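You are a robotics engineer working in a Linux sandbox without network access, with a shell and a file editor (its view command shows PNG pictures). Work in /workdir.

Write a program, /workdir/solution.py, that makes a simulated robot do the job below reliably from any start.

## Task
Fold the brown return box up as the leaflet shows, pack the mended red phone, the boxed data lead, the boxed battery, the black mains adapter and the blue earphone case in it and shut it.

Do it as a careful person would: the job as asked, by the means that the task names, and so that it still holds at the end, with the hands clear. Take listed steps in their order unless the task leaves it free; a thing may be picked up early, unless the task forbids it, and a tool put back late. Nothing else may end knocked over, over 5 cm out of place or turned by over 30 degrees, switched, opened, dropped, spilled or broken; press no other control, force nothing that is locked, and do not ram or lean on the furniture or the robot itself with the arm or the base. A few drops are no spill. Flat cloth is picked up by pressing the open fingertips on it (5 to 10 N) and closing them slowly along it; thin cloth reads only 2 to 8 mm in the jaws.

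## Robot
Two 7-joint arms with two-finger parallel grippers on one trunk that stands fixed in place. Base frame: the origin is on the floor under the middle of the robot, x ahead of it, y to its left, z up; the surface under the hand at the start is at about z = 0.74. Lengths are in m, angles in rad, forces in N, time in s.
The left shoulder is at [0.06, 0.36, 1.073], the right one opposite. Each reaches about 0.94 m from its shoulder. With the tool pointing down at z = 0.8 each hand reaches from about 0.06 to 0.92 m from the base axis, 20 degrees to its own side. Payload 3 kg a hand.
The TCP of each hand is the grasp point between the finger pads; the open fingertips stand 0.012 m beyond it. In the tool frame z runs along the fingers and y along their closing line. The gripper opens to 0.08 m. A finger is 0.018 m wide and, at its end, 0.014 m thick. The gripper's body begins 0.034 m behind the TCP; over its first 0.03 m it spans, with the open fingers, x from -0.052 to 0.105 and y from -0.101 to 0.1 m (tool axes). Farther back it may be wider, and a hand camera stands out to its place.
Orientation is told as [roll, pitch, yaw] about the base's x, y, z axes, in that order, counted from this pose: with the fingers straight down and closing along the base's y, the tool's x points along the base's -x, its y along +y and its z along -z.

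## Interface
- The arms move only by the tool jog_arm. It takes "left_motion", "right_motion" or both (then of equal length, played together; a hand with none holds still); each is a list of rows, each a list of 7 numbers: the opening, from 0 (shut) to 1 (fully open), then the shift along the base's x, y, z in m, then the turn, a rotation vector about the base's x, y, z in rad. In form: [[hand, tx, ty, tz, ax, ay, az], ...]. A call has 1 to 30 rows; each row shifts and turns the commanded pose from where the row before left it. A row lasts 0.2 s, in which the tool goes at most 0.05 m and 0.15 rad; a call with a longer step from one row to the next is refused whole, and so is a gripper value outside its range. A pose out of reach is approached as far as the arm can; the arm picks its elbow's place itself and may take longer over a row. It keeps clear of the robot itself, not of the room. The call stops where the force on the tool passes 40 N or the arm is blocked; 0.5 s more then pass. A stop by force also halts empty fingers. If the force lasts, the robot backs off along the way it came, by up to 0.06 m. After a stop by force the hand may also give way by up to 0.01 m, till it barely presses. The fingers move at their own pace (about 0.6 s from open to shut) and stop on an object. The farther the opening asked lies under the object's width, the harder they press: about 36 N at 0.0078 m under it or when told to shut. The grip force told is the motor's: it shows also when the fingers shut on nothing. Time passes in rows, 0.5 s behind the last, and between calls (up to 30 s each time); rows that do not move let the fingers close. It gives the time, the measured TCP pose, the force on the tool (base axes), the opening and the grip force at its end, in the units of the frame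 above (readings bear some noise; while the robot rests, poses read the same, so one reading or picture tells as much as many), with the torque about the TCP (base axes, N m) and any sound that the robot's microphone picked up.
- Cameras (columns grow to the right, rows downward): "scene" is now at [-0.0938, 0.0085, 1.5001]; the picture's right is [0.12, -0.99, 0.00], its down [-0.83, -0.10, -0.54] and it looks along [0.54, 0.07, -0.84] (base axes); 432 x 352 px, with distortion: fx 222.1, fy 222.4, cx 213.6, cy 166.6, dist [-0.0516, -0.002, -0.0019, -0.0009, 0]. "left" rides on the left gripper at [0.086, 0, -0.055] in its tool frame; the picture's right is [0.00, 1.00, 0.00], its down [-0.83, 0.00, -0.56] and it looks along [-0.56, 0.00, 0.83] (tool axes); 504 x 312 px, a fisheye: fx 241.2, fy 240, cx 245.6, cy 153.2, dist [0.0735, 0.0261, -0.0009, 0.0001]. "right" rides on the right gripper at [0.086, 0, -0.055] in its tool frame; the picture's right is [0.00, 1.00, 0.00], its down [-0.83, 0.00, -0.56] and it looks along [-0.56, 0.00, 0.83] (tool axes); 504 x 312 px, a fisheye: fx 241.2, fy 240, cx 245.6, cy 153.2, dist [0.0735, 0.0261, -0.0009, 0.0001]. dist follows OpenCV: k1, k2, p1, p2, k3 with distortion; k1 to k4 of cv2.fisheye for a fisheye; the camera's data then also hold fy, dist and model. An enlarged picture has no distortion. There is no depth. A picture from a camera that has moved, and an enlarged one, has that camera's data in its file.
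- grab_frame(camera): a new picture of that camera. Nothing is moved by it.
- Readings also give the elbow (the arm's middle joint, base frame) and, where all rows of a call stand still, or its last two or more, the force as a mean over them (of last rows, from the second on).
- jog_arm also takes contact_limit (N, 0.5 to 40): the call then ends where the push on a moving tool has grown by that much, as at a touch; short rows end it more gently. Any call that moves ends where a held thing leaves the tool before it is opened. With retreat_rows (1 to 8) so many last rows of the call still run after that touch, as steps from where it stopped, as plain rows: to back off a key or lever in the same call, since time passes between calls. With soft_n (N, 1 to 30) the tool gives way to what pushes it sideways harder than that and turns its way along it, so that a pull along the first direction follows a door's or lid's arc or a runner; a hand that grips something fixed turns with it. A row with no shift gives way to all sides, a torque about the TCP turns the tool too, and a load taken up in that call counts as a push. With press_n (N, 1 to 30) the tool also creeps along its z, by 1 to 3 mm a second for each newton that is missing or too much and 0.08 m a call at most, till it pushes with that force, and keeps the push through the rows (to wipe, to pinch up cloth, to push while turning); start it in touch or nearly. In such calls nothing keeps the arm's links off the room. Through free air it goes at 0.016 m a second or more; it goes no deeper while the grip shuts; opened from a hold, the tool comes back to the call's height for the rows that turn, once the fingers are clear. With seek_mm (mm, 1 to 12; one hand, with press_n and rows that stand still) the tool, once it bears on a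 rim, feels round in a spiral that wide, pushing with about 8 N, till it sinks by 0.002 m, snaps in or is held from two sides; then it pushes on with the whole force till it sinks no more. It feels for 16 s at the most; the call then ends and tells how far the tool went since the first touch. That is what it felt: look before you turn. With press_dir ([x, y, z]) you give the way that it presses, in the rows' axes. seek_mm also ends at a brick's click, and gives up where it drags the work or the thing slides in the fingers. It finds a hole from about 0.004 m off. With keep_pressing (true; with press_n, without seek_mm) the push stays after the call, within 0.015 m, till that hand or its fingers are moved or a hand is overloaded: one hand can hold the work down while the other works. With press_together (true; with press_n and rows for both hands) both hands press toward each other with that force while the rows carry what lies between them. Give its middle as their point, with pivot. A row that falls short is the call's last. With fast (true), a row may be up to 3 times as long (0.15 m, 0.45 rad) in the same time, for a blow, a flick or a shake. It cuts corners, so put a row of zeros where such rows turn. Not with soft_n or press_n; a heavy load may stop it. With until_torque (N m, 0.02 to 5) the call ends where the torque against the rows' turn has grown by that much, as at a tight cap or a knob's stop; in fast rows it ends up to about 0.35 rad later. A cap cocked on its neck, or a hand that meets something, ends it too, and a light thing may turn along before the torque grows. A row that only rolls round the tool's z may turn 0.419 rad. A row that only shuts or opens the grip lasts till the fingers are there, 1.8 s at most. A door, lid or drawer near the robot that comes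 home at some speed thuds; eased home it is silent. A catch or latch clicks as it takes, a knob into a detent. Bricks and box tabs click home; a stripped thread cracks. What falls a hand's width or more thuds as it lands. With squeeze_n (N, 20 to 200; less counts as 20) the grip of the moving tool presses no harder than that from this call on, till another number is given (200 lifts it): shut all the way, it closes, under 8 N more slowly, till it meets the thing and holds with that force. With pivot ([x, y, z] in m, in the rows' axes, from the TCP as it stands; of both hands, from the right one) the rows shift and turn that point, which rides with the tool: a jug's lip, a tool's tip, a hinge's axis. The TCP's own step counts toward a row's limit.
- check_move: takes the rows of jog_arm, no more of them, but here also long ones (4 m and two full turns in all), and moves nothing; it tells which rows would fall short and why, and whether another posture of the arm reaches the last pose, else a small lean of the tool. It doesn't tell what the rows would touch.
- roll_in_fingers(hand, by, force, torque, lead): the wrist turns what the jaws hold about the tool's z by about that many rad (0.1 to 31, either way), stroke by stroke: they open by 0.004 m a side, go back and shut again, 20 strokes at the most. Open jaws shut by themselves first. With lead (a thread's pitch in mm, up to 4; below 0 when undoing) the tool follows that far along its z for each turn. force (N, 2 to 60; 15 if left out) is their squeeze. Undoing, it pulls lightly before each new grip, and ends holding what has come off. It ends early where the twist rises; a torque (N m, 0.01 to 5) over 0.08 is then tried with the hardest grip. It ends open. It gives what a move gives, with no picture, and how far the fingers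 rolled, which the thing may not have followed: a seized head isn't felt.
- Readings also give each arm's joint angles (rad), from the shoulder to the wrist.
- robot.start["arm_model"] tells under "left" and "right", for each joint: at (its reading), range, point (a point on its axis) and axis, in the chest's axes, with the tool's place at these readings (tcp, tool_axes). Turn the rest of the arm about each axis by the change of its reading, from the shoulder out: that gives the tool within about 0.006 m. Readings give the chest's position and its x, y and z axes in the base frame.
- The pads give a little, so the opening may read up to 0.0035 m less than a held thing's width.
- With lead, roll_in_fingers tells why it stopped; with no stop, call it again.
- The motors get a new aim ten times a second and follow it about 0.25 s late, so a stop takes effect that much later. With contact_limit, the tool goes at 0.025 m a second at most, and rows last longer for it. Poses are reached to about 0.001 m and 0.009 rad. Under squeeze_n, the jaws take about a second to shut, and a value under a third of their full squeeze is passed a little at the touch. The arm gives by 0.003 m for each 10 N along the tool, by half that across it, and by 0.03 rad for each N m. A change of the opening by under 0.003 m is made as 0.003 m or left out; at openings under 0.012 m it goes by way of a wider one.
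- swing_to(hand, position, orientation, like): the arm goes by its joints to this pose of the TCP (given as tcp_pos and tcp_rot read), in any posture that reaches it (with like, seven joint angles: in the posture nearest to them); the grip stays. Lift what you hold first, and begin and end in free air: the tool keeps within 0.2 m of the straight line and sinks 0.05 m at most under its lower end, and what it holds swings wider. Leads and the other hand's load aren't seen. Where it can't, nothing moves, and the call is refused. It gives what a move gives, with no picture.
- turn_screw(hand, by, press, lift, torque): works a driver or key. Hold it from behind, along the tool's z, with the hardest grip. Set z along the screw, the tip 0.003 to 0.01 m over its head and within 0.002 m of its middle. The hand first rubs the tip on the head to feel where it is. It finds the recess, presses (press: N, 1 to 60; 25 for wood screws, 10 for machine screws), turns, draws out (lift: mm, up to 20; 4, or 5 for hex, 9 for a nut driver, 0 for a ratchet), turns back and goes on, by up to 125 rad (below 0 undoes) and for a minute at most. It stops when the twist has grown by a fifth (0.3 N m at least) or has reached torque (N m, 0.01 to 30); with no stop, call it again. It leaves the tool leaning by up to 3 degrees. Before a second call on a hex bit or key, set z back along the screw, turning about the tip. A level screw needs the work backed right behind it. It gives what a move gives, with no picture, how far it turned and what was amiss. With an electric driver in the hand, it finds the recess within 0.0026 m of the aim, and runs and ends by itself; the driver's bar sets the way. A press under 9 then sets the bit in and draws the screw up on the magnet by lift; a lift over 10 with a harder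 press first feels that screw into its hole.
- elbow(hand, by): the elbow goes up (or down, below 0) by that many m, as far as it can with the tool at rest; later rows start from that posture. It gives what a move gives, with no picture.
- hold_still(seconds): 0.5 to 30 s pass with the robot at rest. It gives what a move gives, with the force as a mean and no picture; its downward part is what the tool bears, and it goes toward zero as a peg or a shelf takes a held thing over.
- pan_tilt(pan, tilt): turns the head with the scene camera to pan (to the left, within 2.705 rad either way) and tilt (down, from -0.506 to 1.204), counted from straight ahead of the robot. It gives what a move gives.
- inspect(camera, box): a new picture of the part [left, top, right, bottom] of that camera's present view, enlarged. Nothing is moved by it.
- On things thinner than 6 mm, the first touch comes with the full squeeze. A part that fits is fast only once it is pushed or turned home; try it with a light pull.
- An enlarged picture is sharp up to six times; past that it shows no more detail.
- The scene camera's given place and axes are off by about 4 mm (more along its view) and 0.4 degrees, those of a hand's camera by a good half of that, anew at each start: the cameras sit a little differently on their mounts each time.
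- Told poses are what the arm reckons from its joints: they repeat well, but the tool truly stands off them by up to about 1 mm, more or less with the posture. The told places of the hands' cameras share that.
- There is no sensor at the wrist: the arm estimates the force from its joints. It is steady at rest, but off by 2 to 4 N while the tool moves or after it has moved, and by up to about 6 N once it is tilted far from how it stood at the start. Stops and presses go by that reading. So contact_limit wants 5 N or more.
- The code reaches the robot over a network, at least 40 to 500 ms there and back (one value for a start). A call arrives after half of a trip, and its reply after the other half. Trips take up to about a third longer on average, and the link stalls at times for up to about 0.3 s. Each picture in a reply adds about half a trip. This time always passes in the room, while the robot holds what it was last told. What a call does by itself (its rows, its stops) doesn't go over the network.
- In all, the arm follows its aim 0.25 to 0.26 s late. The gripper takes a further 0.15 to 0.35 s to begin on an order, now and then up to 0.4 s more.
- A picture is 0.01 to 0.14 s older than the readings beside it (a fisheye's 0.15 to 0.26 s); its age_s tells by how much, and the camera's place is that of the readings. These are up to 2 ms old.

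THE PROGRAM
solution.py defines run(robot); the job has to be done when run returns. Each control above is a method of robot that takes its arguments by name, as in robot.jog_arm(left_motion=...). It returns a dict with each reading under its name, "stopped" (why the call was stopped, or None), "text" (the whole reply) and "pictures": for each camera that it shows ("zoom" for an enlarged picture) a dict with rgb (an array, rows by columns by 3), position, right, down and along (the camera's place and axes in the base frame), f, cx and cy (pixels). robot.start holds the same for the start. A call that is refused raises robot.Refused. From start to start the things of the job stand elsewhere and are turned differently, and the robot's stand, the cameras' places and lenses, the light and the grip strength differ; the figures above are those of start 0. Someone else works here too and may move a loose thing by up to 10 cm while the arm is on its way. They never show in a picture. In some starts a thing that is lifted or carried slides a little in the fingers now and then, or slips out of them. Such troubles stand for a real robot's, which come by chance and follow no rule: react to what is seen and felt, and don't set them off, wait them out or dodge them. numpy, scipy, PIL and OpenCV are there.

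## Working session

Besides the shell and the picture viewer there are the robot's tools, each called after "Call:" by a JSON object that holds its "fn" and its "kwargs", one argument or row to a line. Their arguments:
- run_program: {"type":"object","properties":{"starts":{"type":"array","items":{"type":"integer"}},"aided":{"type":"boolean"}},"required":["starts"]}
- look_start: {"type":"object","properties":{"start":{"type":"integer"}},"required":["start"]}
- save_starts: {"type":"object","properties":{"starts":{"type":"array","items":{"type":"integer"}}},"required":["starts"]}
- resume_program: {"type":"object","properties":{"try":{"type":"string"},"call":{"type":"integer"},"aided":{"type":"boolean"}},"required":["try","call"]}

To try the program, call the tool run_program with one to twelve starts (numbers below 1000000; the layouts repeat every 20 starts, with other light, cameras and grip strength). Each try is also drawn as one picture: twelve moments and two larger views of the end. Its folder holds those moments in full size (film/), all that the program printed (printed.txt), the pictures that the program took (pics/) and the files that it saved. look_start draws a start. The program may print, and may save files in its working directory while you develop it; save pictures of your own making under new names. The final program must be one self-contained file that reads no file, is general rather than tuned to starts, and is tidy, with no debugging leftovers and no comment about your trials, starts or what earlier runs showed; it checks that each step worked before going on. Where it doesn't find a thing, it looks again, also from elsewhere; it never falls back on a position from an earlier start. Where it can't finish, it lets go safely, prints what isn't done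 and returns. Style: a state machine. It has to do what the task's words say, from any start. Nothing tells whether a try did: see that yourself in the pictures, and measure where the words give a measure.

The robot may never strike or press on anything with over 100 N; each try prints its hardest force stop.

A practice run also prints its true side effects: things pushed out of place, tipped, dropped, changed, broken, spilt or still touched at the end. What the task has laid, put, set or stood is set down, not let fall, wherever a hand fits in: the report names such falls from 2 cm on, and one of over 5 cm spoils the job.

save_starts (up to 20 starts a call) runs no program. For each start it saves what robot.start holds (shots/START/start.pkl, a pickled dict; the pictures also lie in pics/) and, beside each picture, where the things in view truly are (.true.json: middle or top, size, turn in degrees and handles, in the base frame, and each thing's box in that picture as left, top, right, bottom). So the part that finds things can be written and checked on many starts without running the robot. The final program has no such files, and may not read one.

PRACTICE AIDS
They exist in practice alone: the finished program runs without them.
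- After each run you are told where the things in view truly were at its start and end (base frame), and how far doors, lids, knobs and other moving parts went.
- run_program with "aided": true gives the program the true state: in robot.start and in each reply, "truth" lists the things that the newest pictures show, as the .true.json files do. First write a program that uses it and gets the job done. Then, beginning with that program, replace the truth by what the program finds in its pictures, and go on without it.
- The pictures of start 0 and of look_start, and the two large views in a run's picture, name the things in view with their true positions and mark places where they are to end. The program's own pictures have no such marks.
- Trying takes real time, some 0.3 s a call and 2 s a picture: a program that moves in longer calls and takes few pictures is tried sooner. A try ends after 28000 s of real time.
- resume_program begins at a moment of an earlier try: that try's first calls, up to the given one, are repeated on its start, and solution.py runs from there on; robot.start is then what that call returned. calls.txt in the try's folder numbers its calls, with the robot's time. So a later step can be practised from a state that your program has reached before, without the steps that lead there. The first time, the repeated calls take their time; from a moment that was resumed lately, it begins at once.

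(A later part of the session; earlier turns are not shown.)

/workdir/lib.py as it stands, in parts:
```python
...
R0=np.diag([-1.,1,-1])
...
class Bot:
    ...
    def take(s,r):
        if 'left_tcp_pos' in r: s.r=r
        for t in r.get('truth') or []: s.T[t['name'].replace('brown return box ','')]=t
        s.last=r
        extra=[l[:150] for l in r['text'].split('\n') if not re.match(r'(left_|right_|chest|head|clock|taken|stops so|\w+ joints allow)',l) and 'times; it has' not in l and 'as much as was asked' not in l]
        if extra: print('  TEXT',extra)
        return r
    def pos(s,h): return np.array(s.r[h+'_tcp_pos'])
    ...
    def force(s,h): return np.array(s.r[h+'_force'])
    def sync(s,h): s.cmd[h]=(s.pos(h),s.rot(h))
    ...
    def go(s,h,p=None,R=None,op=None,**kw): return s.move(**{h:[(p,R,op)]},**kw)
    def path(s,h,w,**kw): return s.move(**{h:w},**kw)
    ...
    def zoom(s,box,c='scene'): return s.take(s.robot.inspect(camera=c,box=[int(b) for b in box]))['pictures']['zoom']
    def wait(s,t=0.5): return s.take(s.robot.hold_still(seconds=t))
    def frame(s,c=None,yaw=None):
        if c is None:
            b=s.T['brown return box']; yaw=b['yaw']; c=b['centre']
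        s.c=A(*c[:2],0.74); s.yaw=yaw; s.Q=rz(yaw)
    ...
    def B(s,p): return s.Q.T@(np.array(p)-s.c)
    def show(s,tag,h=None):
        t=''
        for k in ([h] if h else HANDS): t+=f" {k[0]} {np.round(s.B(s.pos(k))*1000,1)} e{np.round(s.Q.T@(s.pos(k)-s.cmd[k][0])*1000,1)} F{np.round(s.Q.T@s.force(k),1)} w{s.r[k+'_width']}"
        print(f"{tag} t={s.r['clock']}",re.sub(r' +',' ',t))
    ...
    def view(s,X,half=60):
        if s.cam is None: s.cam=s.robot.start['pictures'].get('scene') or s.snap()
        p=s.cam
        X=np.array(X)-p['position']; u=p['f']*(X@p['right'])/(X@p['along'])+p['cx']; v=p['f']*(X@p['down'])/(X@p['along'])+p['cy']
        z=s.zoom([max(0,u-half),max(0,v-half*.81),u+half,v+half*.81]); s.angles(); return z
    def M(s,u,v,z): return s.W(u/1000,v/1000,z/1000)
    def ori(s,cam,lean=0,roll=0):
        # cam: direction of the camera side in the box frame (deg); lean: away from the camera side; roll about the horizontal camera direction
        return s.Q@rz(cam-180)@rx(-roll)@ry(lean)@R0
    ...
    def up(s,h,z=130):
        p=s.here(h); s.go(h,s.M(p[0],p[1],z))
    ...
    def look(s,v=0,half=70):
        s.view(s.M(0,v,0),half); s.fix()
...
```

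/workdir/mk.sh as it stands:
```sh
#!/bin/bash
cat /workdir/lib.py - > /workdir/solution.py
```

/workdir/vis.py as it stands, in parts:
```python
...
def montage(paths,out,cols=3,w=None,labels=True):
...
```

View /workdir/v/m.png

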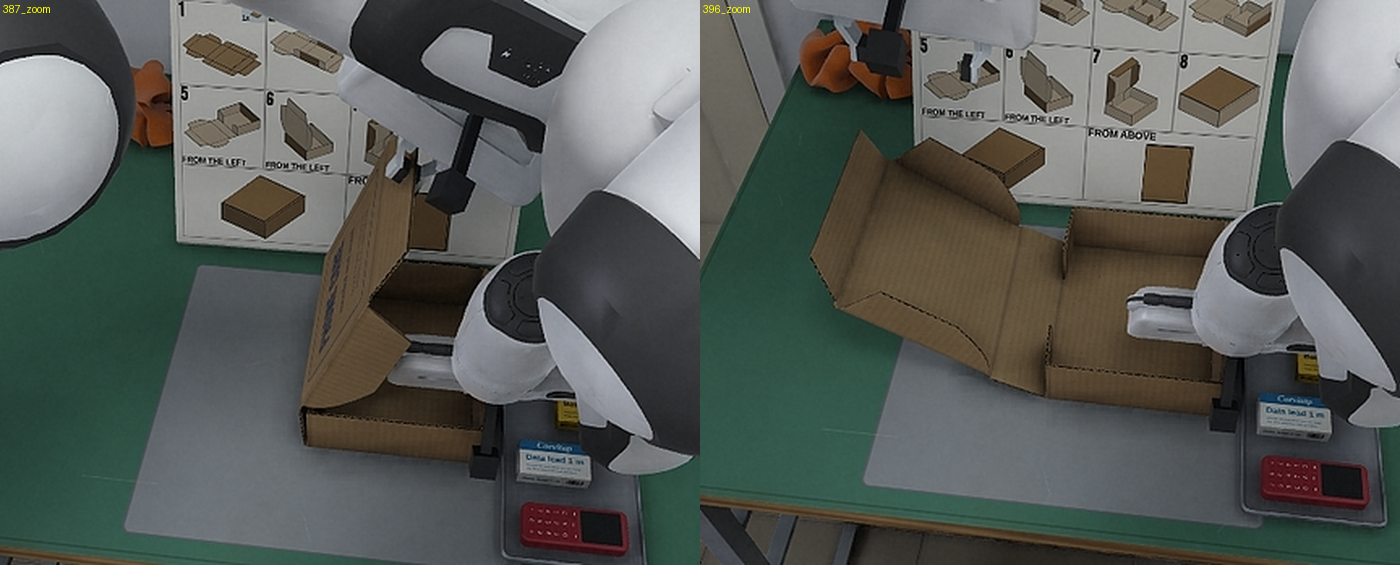

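```bash
cd /workdir; cat >> lib.py <<'E'
    def lidang(s):
        s.view(s.M(0,60,70),30)
        tr={x['name'][17:]:x for x in s.last.get('truth') or []}
        if 'lid' in tr and '' in tr:
            p=(np.array(tr['lid']['pivot'])-tr['']['centre'])*1000; print('        beta',round(np.degrees(np.arctan2(p[2],p[1]-91.5))))
E
./mk.sh <<'E'
def run(robot):
    b=Bot(robot); b.look(100,90); M=b.M; b.op['right']=0
    b.frame((0.515,-0.006),0)
    b.go('right',op=0.5); b.up('right',140)
    RR=b.ori(-90,-25)
    E=lambda v,z:(M(0,v-13.4,z+7.3),RR)
    b.path('right',[(M(0,-125,130),RR,1),E(-102,42)]); b.path('right',[E(-94.5,42)],step=0.004)
    T=lambda v,z:(M(0,v+101,z-35.3),b.ori(180),1)
    b.path('left',[T(340,290),T(340,100),T(320,51)])
    for w in ([(298,51),(285,65),(270,85)],[(230,75),(180,55)],[(140,51)],[(125,62),(110,80)],[(95,100)],[(77,103)],[(62,103)],[(47,103)]):
        b.path('left',[T(*x) for x in w],step=0.012); b.show(f'c{w[-1]}','left'); b.lidang()
    b.view(M(0,0,100),60)
    b.path('right',[E(-130,50),E(-160,120),E(-135,165)])
    b.path('left',[T(47,92)],step=0.008); b.show('down','left'); b.lidang()
    b.view(M(0,0,100),60)
E
```

```text
(no output)
```

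Call:
{"fn": "resume_program", "kwargs": {
  "try": "runs/039_start0",
  "call": 340,
  "aided": true
}}

```text
start 0: the program ran to its end; ended at 550 s after 10 calls; force stops 0; side effects: return box is still touched; return box flap is still touched; picture: runs/040_start0/film.png
truly, at the start (base frame, m): brown return box middle [0.434, 0.16, 0.741], turned 3.0 degrees; mended red phone middle [0.329, -0.192, 0.752], turned -90.0 degrees; brown return box inside top [0.434, 0.162, 0.743], turned 3.0 degrees; boxed data lead middle [0.404, -0.174, 0.752], turned -90.0 degrees; boxed battery middle [0.478, -0.212, 0.752], turned -90.0 degrees; black mains adapter middle [0.549, -0.168, 0.754], turned -90.0 degrees; blue earphone case middle [0.599, -0.23, 0.753], turned -90.0 degrees; box leaflet middle [0.789, 0.08, 0.873], turned -89.0 degrees; grey goods tray middle [0.461, -0.192, 0.744], turned -90.0 degrees; white charging lead middle [0.567, -0.31, 0.742]; brown return box right side middle [0.576, 0.167, 0.741], turned to 0.0 degrees (shut 90.0, open 0.0); black charging lead middle [0.567, -0.434, 0.742]; brown return box right front ear middle [0.581, 0.049, 0.741], turned to -0.0 degrees (shut 90.0, open 0.0); small flat plug middle [0.666, -0.284, 0.744], turned -90.0 degrees; wide plug middle [0.667, -0.336, 0.744], turned -90.0 degrees; brown return box right back ear middle [0.57, 0.284, 0.741], turned to 0.0 degrees (shut 90.0, open 0.0)
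truly, at the end (base frame, m): brown return box middle [0.51, -0.016, 0.766], turned -1.0 degrees; mended red phone middle [0.329, -0.192, 0.752], turned -90.0 degrees; brown return box inside top [0.511, -0.014, 0.767], turned -1.0 degrees; boxed data lead middle [0.404, -0.174, 0.752], turned -90.0 degrees; boxed battery middle [0.478, -0.212, 0.752], turned -90.0 degrees; black mains adapter middle [0.549, -0.168, 0.754], turned -90.0 degrees; brown return box front wall middle [0.508, -0.097, 0.819], turned to 89.6 degrees (shut 90.0, open 0.0); brown return box wall top middle [0.509, -0.086, 0.848], turned to 79.4 degrees (shut 90.0, open 0.0); grey goods tray middle [0.461, -0.192, 0.744], turned -90.0 degrees; brown return box right side middle [0.623, -0.01, 0.796], turned to 88.7 degrees (shut 90.0, open 0.0); brown return box lid middle [0.515, 0.181, 0.818], turned to 54.2 degrees (shut 90.0, open 0.0); brown return box left side middle [0.398, -0.006, 0.795], turned to 88.7 degrees (shut 90.0, open 0.0); brown return box lid flap middle [0.515, 0.234, 0.916], turned to 18.8 degrees (shut 90.0, open 0.0); brown return box right lid wing middle [0.622, 0.16, 0.835], turned to 86.8 degrees (shut 90.0, open 0.0); brown return box left lid wing middle [0.406, 0.165, 0.833], turned to 87.8 degrees (shut 90.0, open 0.0); brown return box right back ear middle [0.595, 0.077, 0.773], turned to 86.2 degrees (shut 90.0, open 0.0)
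truly, parts that move: brown return box right side turns from 90 (shut) to 0 (open) degrees: 0 at the start, 0 to 88.7 on the way, 88.7 at the end; brown return box right front ear turns from 90 (shut) to 0 (open) degrees: -0 at the start, -0 to -0 on the way, -0 at the end; brown return box right back ear turns from 90 (shut) to 0 (open) degrees: 0 at the start, 0 to 86.6 on the way, 86.2 at the end; brown return box back wall turns from 90 (shut) to 0 (open) degrees: -0 at the start, -0 to 33.3 on the way, 17.1 at the end; brown return box lid turns from 90 (shut) to 0 (open) degrees: 0 at the start, 0 to 54.7 on the way, 54.2 at the end; brown return box lid flap turns from 90 (shut) to 0 (open) degrees: 61.6 at the start, 10.4 to 69.4 on the way, 18.8 at the end; brown return box left back ear turns from 90 (shut) to 0 (open) degrees: 84.8 at the start, 84.8 to 86.1 on the way, 85.8 at the end; brown return box right lid wing turns from 90 (shut) to 0 (open) degrees: 86.8 at the start, 86.8 to 86.8 on the way, 86.8 at the end
      ls=88.7 rs=88.7 lbe=86.1 lf=40.2 bw=23.2 rbe=86.6 rlw=86.8 l=8.0 llw=87.9 (0.515, -0.006, 0.0, 0)
frame [ 0.515 -0.006  0.74 ] -0.19
c(270, 85) t=548.5  l [ 0. 370.6 49.9] e[ 0. -0.4 0.2] F[1.4 1.2 0.2] w0.0798
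      lf=32.8 l=10.9 bw=33.3 (0.514, -0.008, 0.0, 0)
        beta -110
  TEXT ['the left forearm leant on something, up to 55 N', 'hardest press of base, trunk or arm so far: 52 N', 'stopped in row 6 (left hand): the arm was blocked (forearm on something outside); the commanded pose is now the measured one']
   q [[0.536, 0.407, -0.379, 2.492, 0.604, 0.29, -0.391], [-0.709, 0.885, 0.923, 2.337, -0.955, 0.284, -0.641]]
```

```bash
cd /workdir; ls runs/040_start0/film; python3 -c "
import vis,glob
f=sorted(glob.glob('runs/040_start0/film/*.png')); g=sorted(glob.glob('runs/040_start0/pics/*zoom.png'))
vis.montage([f[-3],f[-1],g[-1]],'v/m.png',cols=3,w=640)"
```

```text
00_497s.png
01_497s.png
02_523s.png
03_523s.png
04_523s.png
05_523s.png
06_534s.png
07_534s.png
08_534s.png
09_534s.png
10_550s.png
11_550s.png
```

View /workdir/v/m.png

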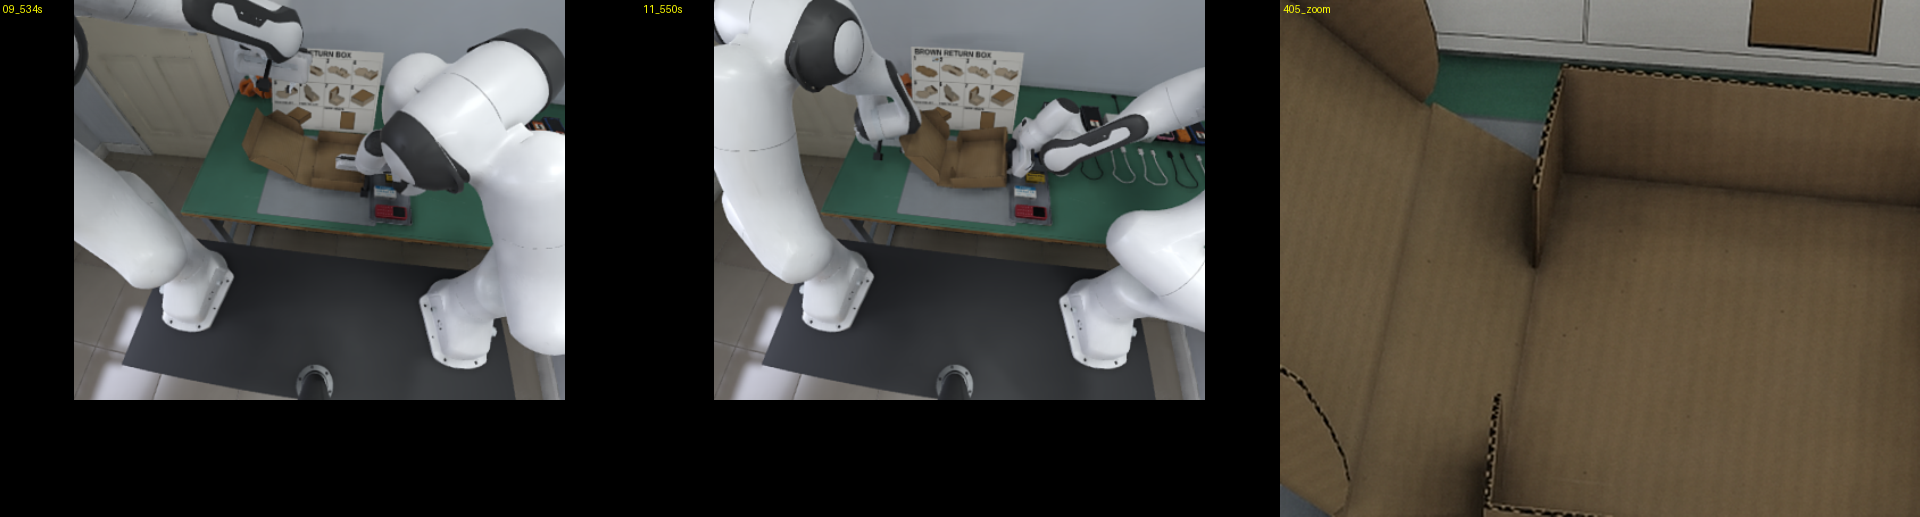

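```bash
cd /workdir; cat > v/arm.py <<'E'
import sys; sys.path.insert(0,'/workdir')
import numpy as np, kin
np.set_printoptions(precision=3,suppress=True,linewidth=160)
for h,q in (('left',[0.536, 0.407, -0.379, 2.492, 0.604, 0.29, -0.391]),('right',[-0.709, 0.885, 0.923, 2.337, -0.955, 0.284, -0.641]),('left',[0.232, 0.347, 0.124, 1.658, -0.045, 1.14, 0.37])):
    x,R,P,Ax=kin.fk(h,q); print(h,x); print(np.c_[P,Ax])
print(kin.AM['left']['range'],kin.AM['right']['range'])
E
python3 v/arm.py; grep -h " q \[" runs/*/printed.txt | tail -20
```

```text
left [0.518 0.333 0.782]
[[ 0.06   0.36   1.073  0.     0.    -1.   ]
 [ 0.06   0.36   1.073  0.511  0.86   0.   ]
 [ 0.168  0.296  1.363 -0.34   0.202 -0.918]
 [ 0.244  0.286  1.333  0.182  0.972  0.146]
 [ 0.431  0.303  0.988 -0.287 -0.09   0.954]
 [ 0.431  0.303  0.988 -0.384  0.923 -0.029]
 [ 0.515  0.335  0.882 -0.024  0.021  0.999]]
right [ 0.516 -0.116  0.79 ]
[[ 0.06  -0.36   1.073  0.     0.     1.   ]
 [ 0.06  -0.36   1.073  0.651  0.759  0.   ]
 [ 0.246 -0.519  1.273  0.588 -0.504  0.633]
 [ 0.312 -0.49   1.234  0.01   0.787  0.617]
 [ 0.461 -0.267  0.948  0.176  0.606 -0.776]
 [ 0.461 -0.267  0.948 -0.798  0.549  0.248]
 [ 0.515 -0.158  0.88   0.007  0.421 -0.907]]
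left [0.678 0.142 1.049]
[[ 0.06   0.36   1.073  0.     0.    -1.   ]
 [ 0.06   0.36   1.073  0.23   0.973  0.   ]
 [ 0.165  0.335  1.37  -0.331  0.078 -0.94 ]
 [ 0.237  0.308  1.342  0.341  0.939 -0.042]
 [ 0.596  0.173  1.257 -0.848  0.327  0.418]
 [ 0.596  0.173  1.257  0.359  0.933 -0.001]
 [ 0.678  0.142  1.149  0.001  0.001  1.   ]]
[[-2.86234, 2.86234], [-1.72788, 1.72788], [-2.86234, 2.86234], [0.10472, 3.03687], [-2.86234, 2.86234], [-0.57596, 3.12414], [-3.64774, 2.07694]] [[-2.86234, 2.86234], [-1.72788, 1.72788], [-2.86234, 2.86234], [0.10472, 3.03687], [-2.86234, 2.86234], [-0.57596, 3.12414], [-3.64774, 2.07694]]
   q [[0.112, 0.546, 0.082, 2.086, -0.082, 0.51, 0.318], [0.812, 0.616, 0.093, 2.131, -0.131, 0.4, -2.203]]
   q [[0.115, 0.546, 0.077, 2.103, -0.08, 0.496, 0.318], [0.812, 0.616, 0.093, 2.129, -0.133, 0.398, -2.204]]
   q [[0.126, 0.314, 0.094, 2.297, -0.052, 0.531, 0.326], [0.812, 0.618, 0.093, 2.129, -0.133, 0.398, -2.203]]
   q [[0.12, 0.55, 0.084, 2.112, -0.087, 0.487, -1.244], [0.806, 0.592, 0.098, 2.185, -0.161, 0.368, -2.155]]
   q [[0.101, 0.515, 0.099, 2.149, -0.091, 0.49, -1.244], [0.803, 0.59, 0.101, 2.183, -0.162, 0.374, -2.155]]
   q [[0.077, 0.281, 0.152, 2.349, -0.072, 0.524, -1.229], [0.803, 0.59, 0.101, 2.183, -0.162, 0.374, -2.155]]
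   q [[0.316, 0.51, -0.052, 2.183, 0.047, 0.445, -1.347], [0.867, 0.635, 0.133, 2.1, -0.19, 0.408, -1.988]]
   q [[0.298, 0.522, -0.037, 2.176, 0.031, 0.442, -1.339], [0.866, 0.635, 0.134, 2.1, -0.19, 0.407, -1.991]]
   q [[0.136, 0.251, 0.035, 2.402, -0.028, 0.487, -1.382], [0.866, 0.635, 0.134, 2.1, -0.192, 0.407, -1.99]]
   q [[0.876, 0.386, -0.318, 2.705, 1.056, 0.131, -3.599], [0.955, 0.435, -0.286, 2.318, 0.288, 0.428, -2.723]]
   q [[0.527, 0.461, -0.169, 2.482, 0.344, 0.213, 0.03], [0.695, 0.599, -0.209, 1.92, 0.272, 0.812, 0.286]]
   q [[0.527, 0.464, -0.171, 2.48, 0.344, 0.211, 0.031], [0.827, 0.836, -0.147, 1.478, 0.258, 0.991, 0.546]]
   q [[0.536, 0.223, -0.222, 2.545, 0.117, 0.386, 0.206], [0.796, 0.871, -0.134, 1.51, 0.267, 0.918, 0.499]]
   q [[0.452, 0.454, -0.108, 2.485, 0.384, 0.206, -0.023], [0.81, 0.747, -0.155, 1.527, 0.262, 1.016, 0.504]]
   q [[0.482, 0.461, -0.136, 2.48, 0.367, 0.213, 0.01], [0.798, 0.789, -0.134, 1.497, 0.246, 1.004, 0.522]]
   q [[0.595, 0.482, -0.272, 2.419, 1.058, 0.358, -0.663], [0.246, 0.934, 0.597, 1.463, -0.422, 1.011, 0.887]]
   q [[0.576, 0.546, -0.291, 2.295, 0.997, 0.387, -0.613], [0.831, 0.41, -0.066, 2.185, -0.225, 0.426, -2.173]]
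   q [[0.688, 0.45, -0.37, 2.452, 0.552, 0.3, -1.737], [0.618, -0.44, -0.332, 2.7, -0.182, 0.873, -0.356]]
   q [[0.38, 0.449, -0.073, 2.45, 0.906, 0.279, -0.567], [0.284, 0.991, 0.532, 1.457, -0.424, 0.96, 0.88]]
   q [[0.536, 0.407, -0.379, 2.492, 0.604, 0.29, -0.391], [-0.709, 0.885, 0.923, 2.337, -0.955, 0.284, -0.641]]
```

```bash
cd /workdir; cat >> lib.py <<'E'
    def lidang(s): s.view(s.M(0,60,70),30)
E
./mk.sh <<'E'
def run(robot):
    b=Bot(robot); b.look(100,90); M=b.M; b.op['right']=0
    b.frame((0.515,-0.006),0)
    b.go('right',op=0.5); b.up('right',140)
    RR=b.ori(-90,-25)
    E=lambda v,z,u=-55:(M(u,v-13.4,z+7.3),RR)
    b.path('right',[(M(-55,-125,130),RR,1),E(-102,42)]); b.path('right',[E(-94.5,42)],step=0.004)
    T=lambda v,z:(M(-45,v+101,z-25.2),b.ori(180,-22),1)
    b.path('left',[T(340,290),T(340,100),T(320,44)]); b.q()
    for w in ([(296,44),(283,62),(265,85)],[(240,110),(205,130)],[(175,100),(150,80)],[(120,95)],[(99,103)],[(77,103)],[(62,100)],[(50,97)]):
        b.path('left',[T(*x) for x in w],step=0.012); b.show(f'c{w[-1]}','left'); b.lidang()
    b.q(); b.view(M(0,0,100),60)
    b.path('right',[E(-130,50),(*E(-165,120,0),0),E(-130,165,0)])
    b.path('left',[T(46,85)],step=0.008); b.show('down','left'); b.lidang()
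    b.view(M(0,0,100),60)
E
```

```text
(no output)
```

Call:
{"fn": "resume_program", "kwargs": {
  "try": "runs/039_start0",
  "call": 340,
  "aided": true
}}

```text
start 0: the program ran to its end; ended at 556 s after 14 calls; force stops 0; side effects: return box front is still touched; return box lid is still touched; return box flap is still touched; picture: runs/041_start0/film.png
truly, at the start (base frame, m): brown return box middle [0.434, 0.16, 0.741], turned 3.0 degrees; mended red phone middle [0.329, -0.192, 0.752], turned -90.0 degrees; brown return box inside top [0.434, 0.162, 0.743], turned 3.0 degrees; boxed data lead middle [0.404, -0.174, 0.752], turned -90.0 degrees; boxed battery middle [0.478, -0.212, 0.752], turned -90.0 degrees; black mains adapter middle [0.549, -0.168, 0.754], turned -90.0 degrees; blue earphone case middle [0.599, -0.23, 0.753], turned -90.0 degrees; box leaflet middle [0.789, 0.08, 0.873], turned -89.0 degrees; grey goods tray middle [0.461, -0.192, 0.744], turned -90.0 degrees; white charging lead middle [0.567, -0.31, 0.742]; brown return box right side middle [0.576, 0.167, 0.741], turned to 0.0 degrees (shut 90.0, open 0.0); black charging lead middle [0.567, -0.434, 0.742]; brown return box right front ear middle [0.581, 0.049, 0.741], turned to -0.0 degrees (shut 90.0, open 0.0); small flat plug middle [0.666, -0.284, 0.744], turned -90.0 degrees; wide plug middle [0.667, -0.336, 0.744], turned -90.0 degrees; brown return box right back ear middle [0.57, 0.284, 0.741], turned to 0.0 degrees (shut 90.0, open 0.0)
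truly, at the end (base frame, m): brown return box middle [0.528, -0.009, 0.741], turned -3.0 degrees; mended red phone middle [0.329, -0.192, 0.752], turned -90.0 degrees; brown return box inside top [0.528, -0.007, 0.743], turned -3.0 degrees; boxed data lead middle [0.404, -0.174, 0.752], turned -90.0 degrees; boxed battery middle [0.478, -0.212, 0.752], turned -90.0 degrees; black mains adapter middle [0.549, -0.168, 0.754], turned -90.0 degrees; blue earphone case middle [0.599, -0.23, 0.753], turned -90.0 degrees; brown return box left front ear middle [0.44, -0.093, 0.773], turned to 89.6 degrees (shut 90.0, open 0.0); brown return box front wall middle [0.523, -0.1, 0.772], turned to 89.6 degrees (shut 90.0, open 0.0); brown return box wall top middle [0.523, -0.097, 0.803], turned to 79.5 degrees (shut 90.0, open 0.0); brown return box inner wall middle [0.523, -0.093, 0.774], turned to 99.7 degrees (shut 90.0, open 0.0); grey goods tray middle [0.461, -0.192, 0.744], turned -90.0 degrees; brown return box left side middle [0.415, -0.003, 0.772], turned to 88.7 degrees (shut 90.0, open 0.0); brown return box lid middle [0.535, 0.134, 0.868], turned to 45.3 degrees (shut 90.0, open 0.0); brown return box right front ear middle [0.606, -0.101, 0.773], turned to 89.6 degrees (shut 90.0, open 0.0); brown return box back wall middle [0.533, 0.106, 0.762], turned to 41.0 degrees (shut 90.0, open 0.0)
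truly, parts that move: brown return box right side turns from 90 (shut) to 0 (open) degrees: 0 at the start, 0 to 88.7 on the way, 88.7 at the end; brown return box right front ear turns from 90 (shut) to 0 (open) degrees: -0 at the start, -0 to 89.6 on the way, 89.6 at the end; brown return box right back ear turns from 90 (shut) to 0 (open) degrees: 0 at the start, 0 to 0 on the way, 0 at the end; brown return box inner wall turns from 90 (shut) to 0 (open) degrees: 100.8 at the start, 99.7 to 100.9 on the way, 99.7 at the end; brown return box front wall turns from 90 (shut) to 0 (open) degrees: 89.8 at the start, 89.6 to 89.8 on the way, 89.6 at the end; brown return box left front ear turns from 90 (shut) to 0 (open) degrees: 89.6 at the start, 89.6 to 89.6 on the way, 89.6 at the end; brown return box wall top turns from 90 (shut) to 0 (open) degrees: 79.5 at the start, 79.4 to 79.5 on the way, 79.5 at the end; brown return box left side turns from 90 (shut) to 0 (open) degrees: 88.7 at the start, 88.7 to 88.7 on the way, 88.7 at the end
      iw=100.9 fw=89.8 lfe=89.6 wt=79.4 ls=88.7 rfe=89.6 rs=88.7 lbe=86.1 (0.515, -0.006, 0.0, 0)
frame [ 0.515 -0.006  0.74 ] 0.0
   q [[2.457, -0.586, -2.557, 2.747, 0.44, -0.536, -0.667], [-0.74, 0.84, 0.916, 2.464, -1.15, 0.215, -0.452]]
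c(265, 85) t=549.8  l [-45.1 366.1 59.7] e[-0.1 0.1 -0.1] F[-0.1 -0.9 0.5] w0.0798
      iw=99.8 lf=40.2 l=9.5 (0.515, -0.007, 0.0, 0)
c(205, 130) t=552.1  l [-45. 305.1 104.6] e[-0. -0.9 -0.2] F[-1.2 1.1 0.9] w0.0798
      l=14.0 (0.516, -0.008, 0.0, 0)
  TEXT ['the left forearm leant on something, up to 12 N']
c(150, 80) t=554.6  l [-44.1 251.6 56. ] e[0.9 0.6 1.2] F[ 2.3 4.7 -0.4] w0.0798
      l=51.2 llw=87.8 (0.527, -0.009, -3.0, 0)
  TEXT ['left hand out of reach, approached as far as the arm can: row 1 (row 1: joint 1, 6 at its end (1 is at the shoulder); short by 0.012 m and 0.017 rad)', 'the left forearm leant on something, up to 6 N']
  SHORT left [ 0.0007  0.0306 -0.0136]
   q [[2.862, -0.543, -2.356, 2.635, 1.08, -0.564, -0.744], [-0.74, 0.84, 0.916, 2.464, -1.15, 0.213, -0.452]]
```

```bash
cd /workdir; cat > v/arm.py <<'E'
import sys; sys.path.insert(0,'/workdir')
import numpy as np, kin
np.set_printoptions(precision=2,suppress=True,linewidth=160)
R=np.diag([-1.,1,-1])
for p in ((0.47,0.435,0.85),(0.47,0.42,0.757),(0.47,0.25,0.79),(0.47,0.14,0.79),(0.47,0.53,0.76)):
  for like in ([0,0.5,0,2.3,0,0.4,0],[-0.4,0.55,0.4,2.4,-0.5,0.3,0.5],[-0.8,0.7,0.8,2.4,-0.9,0.3,0.8]):
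    q,e=kin.ik('left',np.array(p),R,like,pref=np.array(like)); x,Q,P,Ax=kin.fk('left',q)
    print(p,q,round(e,4),'elbow',P[3],'bracket',(P[4]-0.13*Ax[5]-x),'gam',round(np.degrees(np.arctan2(-Ax[5][0],Ax[5][1]))))
E
python3 v/arm.py
```

```text
(0.47, 0.435, 0.85) [-0.1   0.08 -0.08  2.67  0.02  0.39 -0.19] 0.0 elbow [0.17 0.38 1.38] bracket [-0.06 -0.14  0.21] gam 11
(0.47, 0.435, 0.85) [-0.61  0.09  0.41  2.67 -0.09  0.39 -0.12] 0.0 elbow [0.16 0.39 1.38] bracket [-0.07 -0.14  0.21] gam 7
(0.47, 0.435, 0.85) [-1.59  0.39  1.28  2.62 -0.78  0.54  0.37] 0.0 elbow [0.14 0.5  1.36] bracket [-0.13 -0.09  0.21] gam -21
(0.47, 0.42, 0.757) [-0.15  0.39  0.01  2.63 -0.02  0.13 -0.13] 0.0 elbow [0.25 0.39 1.33] bracket [-0.07 -0.14  0.21] gam 8
(0.47, 0.42, 0.757) [-0.55  0.42  0.27  2.59 -0.64  0.18  0.33] 0.0 elbow [0.24 0.45 1.33] bracket [-0.13 -0.09  0.21] gam -19
(0.47, 0.42, 0.757) [-0.97  0.53  0.62  2.53 -1.07  0.34  0.63] 0.0 elbow [0.22 0.51 1.31] bracket [-0.15 -0.05  0.21] gam -36
(0.47, 0.25, 0.79) [ 0.24  0.29  0.02  2.62 -0.02  0.23  0.28] 0.0 elbow [0.22 0.32 1.35] bracket [-0.12 -0.1   0.21] gam -16
(0.47, 0.25, 0.79) [-0.29  0.33  0.44  2.6  -0.54  0.28  0.65] 0.0 elbow [0.24 0.38 1.35] bracket [-0.15 -0.05  0.21] gam -37
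(0.47, 0.25, 0.79) [-0.72  0.48  0.81  2.55 -0.95  0.42  0.94] 0.0 elbow [0.25 0.44 1.33] bracket [-0.16 -0.01  0.21] gam -54
(0.47, 0.14, 0.79) [ 0.45  0.35  0.04  2.49 -0.04  0.29  0.53] 0.0 elbow [0.23 0.28 1.34] bracket [-0.14 -0.07  0.21] gam -30
(0.47, 0.14, 0.79) [-0.06  0.41  0.46  2.47 -0.54  0.35  0.89] 0.0 elbow [0.26 0.33 1.33] bracket [-0.16 -0.01  0.21] gam -51
(0.47, 0.14, 0.79) [-0.46  0.57  0.82  2.42 -0.95  0.51  1.16] 0.0 elbow [0.28 0.4  1.31] bracket [-0.15  0.03  0.21] gam -66
(0.47, 0.53, 0.76) [-0.4   0.41  0.01  2.54 -0.01  0.19 -0.38] 0.0 elbow [0.25 0.44 1.33] bracket [-0.03 -0.15  0.21] gam 22
(0.47, 0.53, 0.76) [-0.81  0.45  0.31  2.51 -0.59  0.24  0.04] 0.0 elbow [0.22 0.49 1.32] bracket [-0.09 -0.13  0.21] gam -2
(0.47, 0.53, 0.76) [-1.19  0.56  0.63  2.46 -0.98  0.38  0.31] 0.0 elbow [0.19 0.55 1.31] bracket [-0.12 -0.1   0.21] gam -18
```

```bash
cd /workdir; cat >> lib.py <<'E'
    def swing(s,h,p,R,like):
        s.take(s.robot.swing_to(hand=h,position=[float(x) for x in p],orientation=[float(x) for x in Rot.from_matrix(R@R0.T).as_euler('xyz')],like=like)); s.sync(h); s.go(h,p,R); s.q()
E
./mk.sh <<'E'
def run(robot):
    b=Bot(robot); b.look(100,90); M=b.M; b.op['right']=0
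    b.frame((0.515,-0.006),0)
    b.go('right',op=0.5); b.up('right',140)
    RR=b.ori(-90,-25)
    E=lambda v,z,u=-35:(M(u,v-13.4,z+7.3),RR)
    b.path('right',[(M(-35,-125,130),RR,1),E(-102,42)]); b.path('right',[E(-94.5,42)],step=0.004)
    T=lambda v,z:(M(-35,v+101,z-35.3),b.ori(180),1)
    b.path('left',[T(340,290)]); b.swing('left',*T(340,150)[:2],[-1.0,0.5,0.7,2.55,-1.0,0.4,0.6])
    b.path('left',[T(320,51)]); b.q()
    for w in ([(296,51),(283,66),(265,88)],[(240,112),(205,132)],[(175,104),(150,82)],[(120,95)],[(99,103)],[(77,103)],[(62,103)],[(50,100)]):
        b.path('left',[T(*x) for x in w],step=0.012); b.show(f'c{w[-1]}','left'); b.lidang()
    b.q(); b.view(M(0,0,100),60)
    b.path('right',[E(-130,50),(*E(-165,120,0),0),E(-130,165,0)])
    b.path('left',[T(46,85)],step=0.008); b.show('down','left'); b.lidang()
    b.view(M(0,0,100),60)
E
```

```text
(no output)
```

Call:
{"fn": "resume_program", "kwargs": {
  "try": "runs/039_start0",
  "call": 340,
  "aided": true
}}

```text
start 0: the program ran to its end; ended at 569 s after 31 calls; force stops 0; side effects: return box lid is still touched; picture: runs/042_start0/film.png
truly, at the start (base frame, m): brown return box middle [0.434, 0.16, 0.741], turned 3.0 degrees; mended red phone middle [0.329, -0.192, 0.752], turned -90.0 degrees; brown return box inside top [0.434, 0.162, 0.743], turned 3.0 degrees; boxed data lead middle [0.404, -0.174, 0.752], turned -90.0 degrees; boxed battery middle [0.478, -0.212, 0.752], turned -90.0 degrees; black mains adapter middle [0.549, -0.168, 0.754], turned -90.0 degrees; blue earphone case middle [0.599, -0.23, 0.753], turned -90.0 degrees; box leaflet middle [0.789, 0.08, 0.873], turned -89.0 degrees; grey goods tray middle [0.461, -0.192,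 0.744], turned -90.0 degrees; white charging lead middle [0.567, -0.31, 0.742]; brown return box right side middle [0.576, 0.167, 0.741], turned to 0.0 degrees (shut 90.0, open 0.0); black charging lead middle [0.567, -0.434, 0.742]; brown return box right front ear middle [0.581, 0.049, 0.741], turned to -0.0 degrees (shut 90.0, open 0.0); small flat plug middle [0.666, -0.284, 0.744], turned -90.0 degrees; wide plug middle [0.667, -0.336, 0.744], turned -90.0 degrees; brown return box right back ear middle [0.57, 0.284, 0.741], turned to 0.0 degrees (shut 90.0, open 0.0)
truly, at the end (base frame, m): brown return box middle [0.515, -0.029, 0.741], turned 0.0 degrees; mended red phone middle [0.329, -0.192, 0.752], turned -90.0 degrees; brown return box inside top [0.515, -0.027, 0.743], turned 0.0 degrees; boxed data lead middle [0.404, -0.174, 0.752], turned -90.0 degrees; boxed battery middle [0.478, -0.212, 0.752], turned -90.0 degrees; black mains adapter middle [0.549, -0.168, 0.754], turned -90.0 degrees; blue earphone case middle [0.599, -0.23, 0.753], turned -90.0 degrees; brown return box back wall middle [0.515, 0.063, 0.772], turned to 90.4 degrees (shut 90.0, open 0.0); brown return box lid flap middle [0.515, -0.066, 0.948], turned to 40.2 degrees (shut 90.0, open 0.0); brown return box left back ear middle [0.433, 0.059, 0.773], turned to 90.0 degrees (shut 90.0, open 0.0); brown return box wall top middle [0.515, -0.117, 0.803], turned to 79.5 degrees (shut 90.0, open 0.0); brown return box front wall middle [0.515, -0.121, 0.772], turned to 89.6 degrees (shut 90.0, open 0.0); brown return box inner wall middle [0.515, -0.114, 0.774], turned to 99.7 degrees (shut 90.0, open 0.0); brown return box right back ear middle [0.598, 0.059, 0.773], turned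 to 90.0 degrees (shut 90.0, open 0.0); brown return box lid middle [0.515, 0.011, 0.872], turned to 36.1 degrees (shut 90.0, open 0.0); brown return box left front ear middle [0.433, -0.117, 0.773], turned to 89.6 degrees (shut 90.0, open 0.0)
truly, parts that move: brown return box right side turns from 90 (shut) to 0 (open) degrees: 0 at the start, 0 to 88.7 on the way, 88.7 at the end; brown return box right front ear turns from 90 (shut) to 0 (open) degrees: -0 at the start, -0 to 90.7 on the way, 90.7 at the end; brown return box right back ear turns from 90 (shut) to 0 (open) degrees: 0 at the start, 0 to 90 on the way, 90 at the end; brown return box inner wall turns from 90 (shut) to 0 (open) degrees: 100.8 at the start, 99.7 to 100.9 on the way, 99.7 at the end; brown return box front wall turns from 90 (shut) to 0 (open) degrees: 89.8 at the start, 89.6 to 90.4 on the way, 89.6 at the end; brown return box left front ear turns from 90 (shut) to 0 (open) degrees: 89.6 at the start, 89.6 to 90.7 on the way, 89.6 at the end; brown return box wall top turns from 90 (shut) to 0 (open) degrees: 79.5 at the start, 79.4 to 79.5 on the way, 79.5 at the end; brown return box left side turns from 90 (shut) to 0 (open) degrees: 88.7 at the start, 88.7 to 88.7 on the way, 88.7 at the end
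      iw=100.9 fw=89.8 lfe=89.6 wt=79.4 ls=88.7 rfe=89.6 rs=88.7 lbe=86.1 (0.515, -0.006, 0.0, 0)
frame [ 0.515 -0.006  0.74 ] 0.0
   q [[-1.356, 0.218, 1.103, 2.625, -0.452, 0.459, 0.152], [-0.733, 0.86, 0.925, 2.419, -1.075, 0.246, -0.525]]
   q [[-0.859, 0.515, 0.546, 2.512, -0.979, 0.316, 0.59], [-0.733, 0.86, 0.925, 2.419, -1.077, 0.246, -0.525]]
c(265, 88) t=554.2  l [-34.6 366.3 52.6] e[ 0.4 0.3 -0.1] F[-0.7 0.9 -0.3] w0.0798
      iw=99.8 lf=40.2 l=9.4 (0.515, -0.007, 0.0, 0)
c(205, 132) t=556.5  l [-34.3 306. 97. ] e[0.7 0. 0.3] F[-1. 1. 0.8] w0.0798
      l=13.5 (0.515, -0.007, 0.0, 0)
c(150, 82) t=558.7  l [-34.7 251.4 46.1] e[ 0.3 0.4 -0.6] F[ 0.2 0.9 -0.4] w0.0798
      l=15.3 bw=60.0 (0.515, -0.008, 0.0, 0)
c(120, 95) t=560.4  l [-34. 220.9 59.7] e[ 1. -0.1 -0. ] F[ 0.2 -0.4 0. ] w0.0798
      bw=69.5 l=16.1 (0.515, -0.007, 0.0, 2)
c(99, 103) t=561.6  l [-34.4 199.5 67.3] e[ 0.6 -0.5 -0.4] F[-1.1 0.7 -0.4] w0.0798
      bw=76.7 lbe=88.6 (0.515, -0.006, 0.0, 3)
c(77, 103) t=562.9  l [-33.8 177.3 67.2] e[ 1.2 -0.7 -0.5] F[0.2 1.1 0.1] w0.0798
      bw=89.4 lbe=89.6
c(62, 103) t=564.2  l [-34.4 164.5 67.2] e[ 0.6 1.5 -0.5] F[0.5 5.5 1.4] w0.0798
      bw=90.4 (0.515, -0.006, 0.0, 5)
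c(50, 100) t=565.5  l [-34.4 152.2 65. ] e[0.6 1.2 0.3] F[-0.1 6. 3.1] w0.0798
      lfe=90.7 rfe=90.7 (0.515, -0.007, 0.0, 5)
   q [[-0.436, 0.494, 0.794, 2.428, -0.791, 0.483, 1.03], [-0.735, 0.86, 0.923, 2.419, -1.075, 0.248, -0.529]]
      
down t=568.9  l [-34. 147.1 50.3] e[1. 0.1 0.6] F[1.2 2.3 4.6] w0.0798
      rbe=90.0 l=36.1 lfe=89.6 (0.515, -0.029, 0.0, 0)
```

```bash
cd /workdir; ./mk.sh <<'E'
def run(robot):
    b=Bot(robot); b.look(-60,90); M=b.M; b.op['right']=0
    b.frame((0.515,-0.006),0)
    b.go('right',op=0.5); b.up('right',140)
    b.path('left',[(M(0,440,290),b.ori(180),1)])
    for name,w,h,u,v in (('mended red phone',43,16,-42,-32),('boxed data lead',42,17,56,-32),('boxed battery',46,16,6,40),('black mains adapter',36,20,-64,38),('blue earphone case',48,18,70,33)):
        t=b.T[name]; c=b.B(t['centre'])*1000; d=11; R=b.ori(-90); z=c[2]+h/2-d+12.2
        b.path('right',[(M(c[0],c[1],120),R,(w+16)/80),(M(c[0],c[1],z+20),)]); b.go('right',M(c[0],c[1],z),step=0.006)
        f0=b.force('right'); b.go('right',op=0,squeeze_n=20); b.wait(0.6); b.show('grip','right')
        b.path('right',[(M(c[0],c[1],z+10),)],step=0.005)
        b.path('right',[(M(c[0],c[1],100),),(M(u,v,100),b.ori(180)),(M(u,v,45),)],step=0.03); b.go('right',M(u,v,31.5),step=0.005); b.show('down','right')
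        b.go('right',op=(b.r['right_width']*1000+8)/80); b.wait(0.5); b.go('right',M(u,v,110),step=0.02)
    b.go('right',M(0,-200,200),b.ori(-90)); b.look(0,50)
    for k,t in b.T.items():
        if 'now' not in t and 'centre' in t: print(k,(b.B(t['centre'])*1000).round(),t.get('yaw'),t.get('tilt'))
E
```

```text
(no output)
```

Call:
{"fn": "resume_program", "kwargs": {
  "try": "runs/039_start0",
  "call": 340,
  "aided": true
}}

```text
start 0: the program ran to its end; ended at 643 s after 58 calls; force stops 0; side effects: home battery was dropped, not set down; boxed battery was let fall 7 cm into its place; picture: runs/043_start0/film.png
truly, at the start (base frame, m): brown return box middle [0.434, 0.16, 0.741], turned 3.0 degrees; mended red phone middle [0.329, -0.192, 0.752], turned -90.0 degrees; brown return box inside top [0.434, 0.162, 0.743], turned 3.0 degrees; boxed data lead middle [0.404, -0.174, 0.752], turned -90.0 degrees; boxed battery middle [0.478, -0.212, 0.752], turned -90.0 degrees; black mains adapter middle [0.549, -0.168, 0.754], turned -90.0 degrees; blue earphone case middle [0.599, -0.23, 0.753], turned -90.0 degrees; box leaflet middle [0.789, 0.08, 0.873], turned -89.0 degrees; grey goods tray middle [0.461, -0.192, 0.744], turned -90.0 degrees; white charging lead middle [0.567, -0.31, 0.742]; brown return box right side middle [0.576, 0.167, 0.741], turned to 0.0 degrees (shut 90.0, open 0.0); black charging lead middle [0.567, -0.434, 0.742]; brown return box right front ear middle [0.581, 0.049, 0.741], turned to -0.0 degrees (shut 90.0, open 0.0); small flat plug middle [0.666, -0.284, 0.744], turned -90.0 degrees; wide plug middle [0.667, -0.336, 0.744], turned -90.0 degrees; brown return box right back ear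 middle [0.57, 0.284, 0.741], turned to 0.0 degrees (shut 90.0, open 0.0)
truly, at the end (base frame, m): brown return box middle [0.515, -0.006, 0.741], turned 0.0 degrees; mended red phone middle [0.473, -0.038, 0.751], turned -180.0 degrees; brown return box inside top [0.515, -0.005, 0.743], turned 0.0 degrees; boxed data lead middle [0.571, -0.038, 0.751], turned -180.0 degrees; boxed battery middle [0.487, -0.139, 0.756], turned -107.0 degrees; black mains adapter middle [0.451, 0.033, 0.753], turned -180.0 degrees; blue earphone case middle [0.586, 0.028, 0.752], turned 180.0 degrees; brown return box wall top middle [0.515, -0.095, 0.803], turned to 79.4 degrees (shut 90.0, open 0.0); brown return box front wall middle [0.515, -0.098, 0.772], turned to 89.6 degrees (shut 90.0, open 0.0); brown return box inner wall middle [0.515, -0.091, 0.774], turned to 99.8 degrees (shut 90.0, open 0.0); brown return box lid flap middle [0.516, 0.299, 0.879], turned to 40.2 degrees (shut 90.0, open 0.0); grey goods tray middle [0.461, -0.192, 0.744], turned -90.0 degrees; brown return box right front ear middle [0.597, -0.095, 0.773], turned to 89.6 degrees (shut 90.0, open 0.0); brown return box left front ear middle [0.432, -0.094, 0.773], turned to 89.6 degrees (shut 90.0, open 0.0); white charging lead middle [0.567, -0.31, 0.742]; small flat plug middle [0.666, -0.284, 0.744], turned -90.0 degrees
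truly, parts that move: brown return box right side turns from 90 (shut) to 0 (open) degrees: 0 at the start, 0 to 88.7 on the way, 88.7 at the end; brown return box right front ear turns from 90 (shut) to 0 (open) degrees: -0 at the start, -0 to 89.6 on the way, 89.6 at the end; brown return box right back ear turns from 90 (shut) to 0 (open) degrees: 0 at the start, 0 to 86.6 on the way, 86.5 at the end; brown return box inner wall turns from 90 (shut) to 0 (open) degrees: 100.8 at the start, 99.8 to 100.9 on the way, 99.8 at the end; brown return box front wall turns from 90 (shut) to 0 (open) degrees: 89.8 at the start, 89.6 to 89.8 on the way, 89.6 at the end; brown return box left front ear turns from 90 (shut) to 0 (open) degrees: 89.6 at the start, 89.6 to 89.6 on the way, 89.6 at the end; brown return box wall top turns from 90 (shut) to 0 (open) degrees: 79.5 at the start, 79.4 to 79.5 on the way, 79.4 at the end; brown return box left side turns from 90 (shut) to 0 (open) degrees: 88.7 at the start, 88.7 to 88.7 on the way, 88.7 at the end
      iw=100.9 fw=89.8 lfe=89.6 wt=79.4 ls=88.7 rfe=89.6 rs=88.7 lbe=86.1 (0.515, -0.006, 0.0, 0)
frame [ 0.515 -0.006  0.74 ] 0.0
grip t=548.7  r [-185.9 -186.2 21.5] e[ 0.1 -0.2 0.3] F[-1.4 -0.8 -0.1] w0.0425
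down t=556.4  r [-42.6 -32.4 32.6] e[-0.6 -0.4 1.1] F[-1.4 -1. -2. ] w0.0425
grip t=568.6  r [-111.8 -169.6 23.2] e[-0.8 -1.6 1.5] F[-2.3 -1. -0.6] w0.0405
down t=575.3  r [ 55. -32.8 32.6] e[-1. -0.8 1.1] F[-1.4 -1.2 -1.3] w0.0405
grip t=587.2  r [ -38.4 -206.9 22.6] e[-1.4 -0.9 1.4] F[-2.5 -0.6 -0.8] w0.0455
  TEXT ['stopped in row 10 (right hand): the held thing left the tool; the commanded pose is now the measured one']
down t=598.9  r [ 6.2 40.9 30.9] e[ 0.2 0.9 -0.6] F[-2.2 -0.6 -1. ] w0.0
grip t=609.2  r [ 34.5 -160.8 24.5] e[ 0.5 1.2 -0.7] F[-1. 0.3 -0.9] w0.0355
down t=616.0  r [-62.9 38.8 30.4] e[ 1.1 0.8 -1.1] F[-1. -0.6 -2. ] w0.0355
grip t=628.6  r [ 85.5 -223.6 22.9] e[ 1.5 0.4 -0.3] F[-1.3 -1.3 -1.3] w0.047
down t=635.4  r [71.5 33.7 31.2] e[ 1.5 0.7 -0.3] F[-1.8 -1. 0. ] w0.047
      iw=99.8 lf=40.2 (0.515, -0.006, 0.0, 0)
frame [ 0.515 -0.006  0.74 ] -0.19
brown return box [0. 0. 1.] 0.0 0
mended red phone [-42. -32.  11.] -180.0 0
boxed data lead [ 56. -32.  11.] -180.0 0
boxed battery [ -28. -133.   16.] -107.0 6
black mains adapter [-64.  39.  13.] -180.0 0
blue earphone case [71. 34. 12.] 180.0 0
grey goods tray [ -53. -186.    4.] -90.0 0
white charging lead [  53. -304.    2.] None None
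small flat plug [ 152. -277.    4.] -90.0 90
wide plug [ 153. -329.    4.] -90.0 90
round pin plug [ 156. -401.    4.] -90.0 90
```

```bash
cd /workdir; sed -n '341,400p' runs/043_start0/calls.txt | tr '\n' ';'; ./mk.sh <<'E'
def run(robot):
    b=Bot(robot); b.look(-60,90); M=b.M
    b.frame((0.515,-0.006),0)
    for name,w,h,u,v in (('boxed battery',46,16,6,40),('black mains adapter',36,20,-64,38),('blue earphone case',48,18,70,33)):
        t=b.T[name]; c=b.B(t['centre'])*1000; d=14; R=b.ori(-90); z=c[2]+h/2-d+12.2
        b.path('right',[(M(c[0],c[1],120),R,(w+16)/80),(M(c[0],c[1],z+20),)]); b.go('right',M(c[0],c[1],z-1),step=0.006)
        f0=b.force('right'); b.go('right',op=0,squeeze_n=20); b.wait(0.6); b.show('grip','right')
        def rel():
            b.view(b.pos('right'),25); print('   rel',((b.T[name]['centre']-b.pos('right'))*1000).round(1),b.T[name]['tilt'],b.r['right_grasp_force'],b.r['right_width'])
        b.path('right',[(M(c[0],c[1],z+10),)],step=0.005); rel()
        b.path('right',[(M(c[0],c[1],100),)],step=0.03); rel()
        b.path('right',[(M(u,v,100),b.ori(180))],step=0.03); rel()
        b.path('right',[(M(u,v,45),)],step=0.03); b.go('right',M(u,v,31.5),step=0.005); b.show('down','right')
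        b.go('right',op=(b.r['right_width']*1000+8)/80); b.wait(0.5); b.go('right',M(u,v,110),step=0.02)
    b.go('right',M(0,-200,200),b.ori(-90)); b.look(0,50)
    for k,t in b.T.items():
        if 'now' not in t and 'centre' in t: print(k,(b.B(t['centre'])*1000).round(),t.get('yaw'),t.get('tilt'))
E
```

```text
341 534.5 s grab_frame;342 534.7 s inspect;343 536.2 s jog_arm;344 537.5 s jog_arm;345 540.1 s jog_arm;346 544.2 s jog_arm;347 545.6 s jog_arm;348 547.5 s jog_arm;349 548.7 s hold_still;350 549.8 s jog_arm;351 555.1 s jog_arm;352 556.4 s jog_arm;353 557.6 s jog_arm;354 558.8 s hold_still;355 560.3 s jog_arm;356 564.0 s jog_arm;357 565.4 s jog_arm;358 567.3 s jog_arm;359 568.6 s hold_still;360 569.8 s jog_arm;361 574.1 s jog_arm;362 575.3 s jog_arm;363 576.6 s jog_arm;364 577.7 s hold_still;365 579.2 s jog_arm;366 582.8 s jog_arm;367 584.3 s jog_arm;368 586.0 s jog_arm;369 587.2 s hold_still;370 588.5 s jog_arm;371 591.4 s jog_arm;372 598.1 s jog_arm;373 598.9 s jog_arm;374 600.0 s jog_arm;375 601.1 s hold_still;376 602.6 s jog_arm;377 604.9 s jog_arm;378 606.3 s jog_arm;379 608.0 s jog_arm;380 609.2 s hold_still;381 610.5 s jog_arm;382 614.8 s jog_arm;383 616.0 s jog_arm;384 617.6 s jog_arm;385 618.8 s hold_still;386 620.2 s jog_arm;387 624.0 s jog_arm;388 625.5 s jog_arm;389 627.3 s jog_arm;390 628.6 s hold_still;391 629.8 s jog_arm;392 634.1 s jog_arm;393 635.4 s jog_arm;394 636.9 s jog_arm;395 638.1 s hold_still;396 639.5 s jog_arm;397 642.8 s jog_arm;398 643.0 s inspect;
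```

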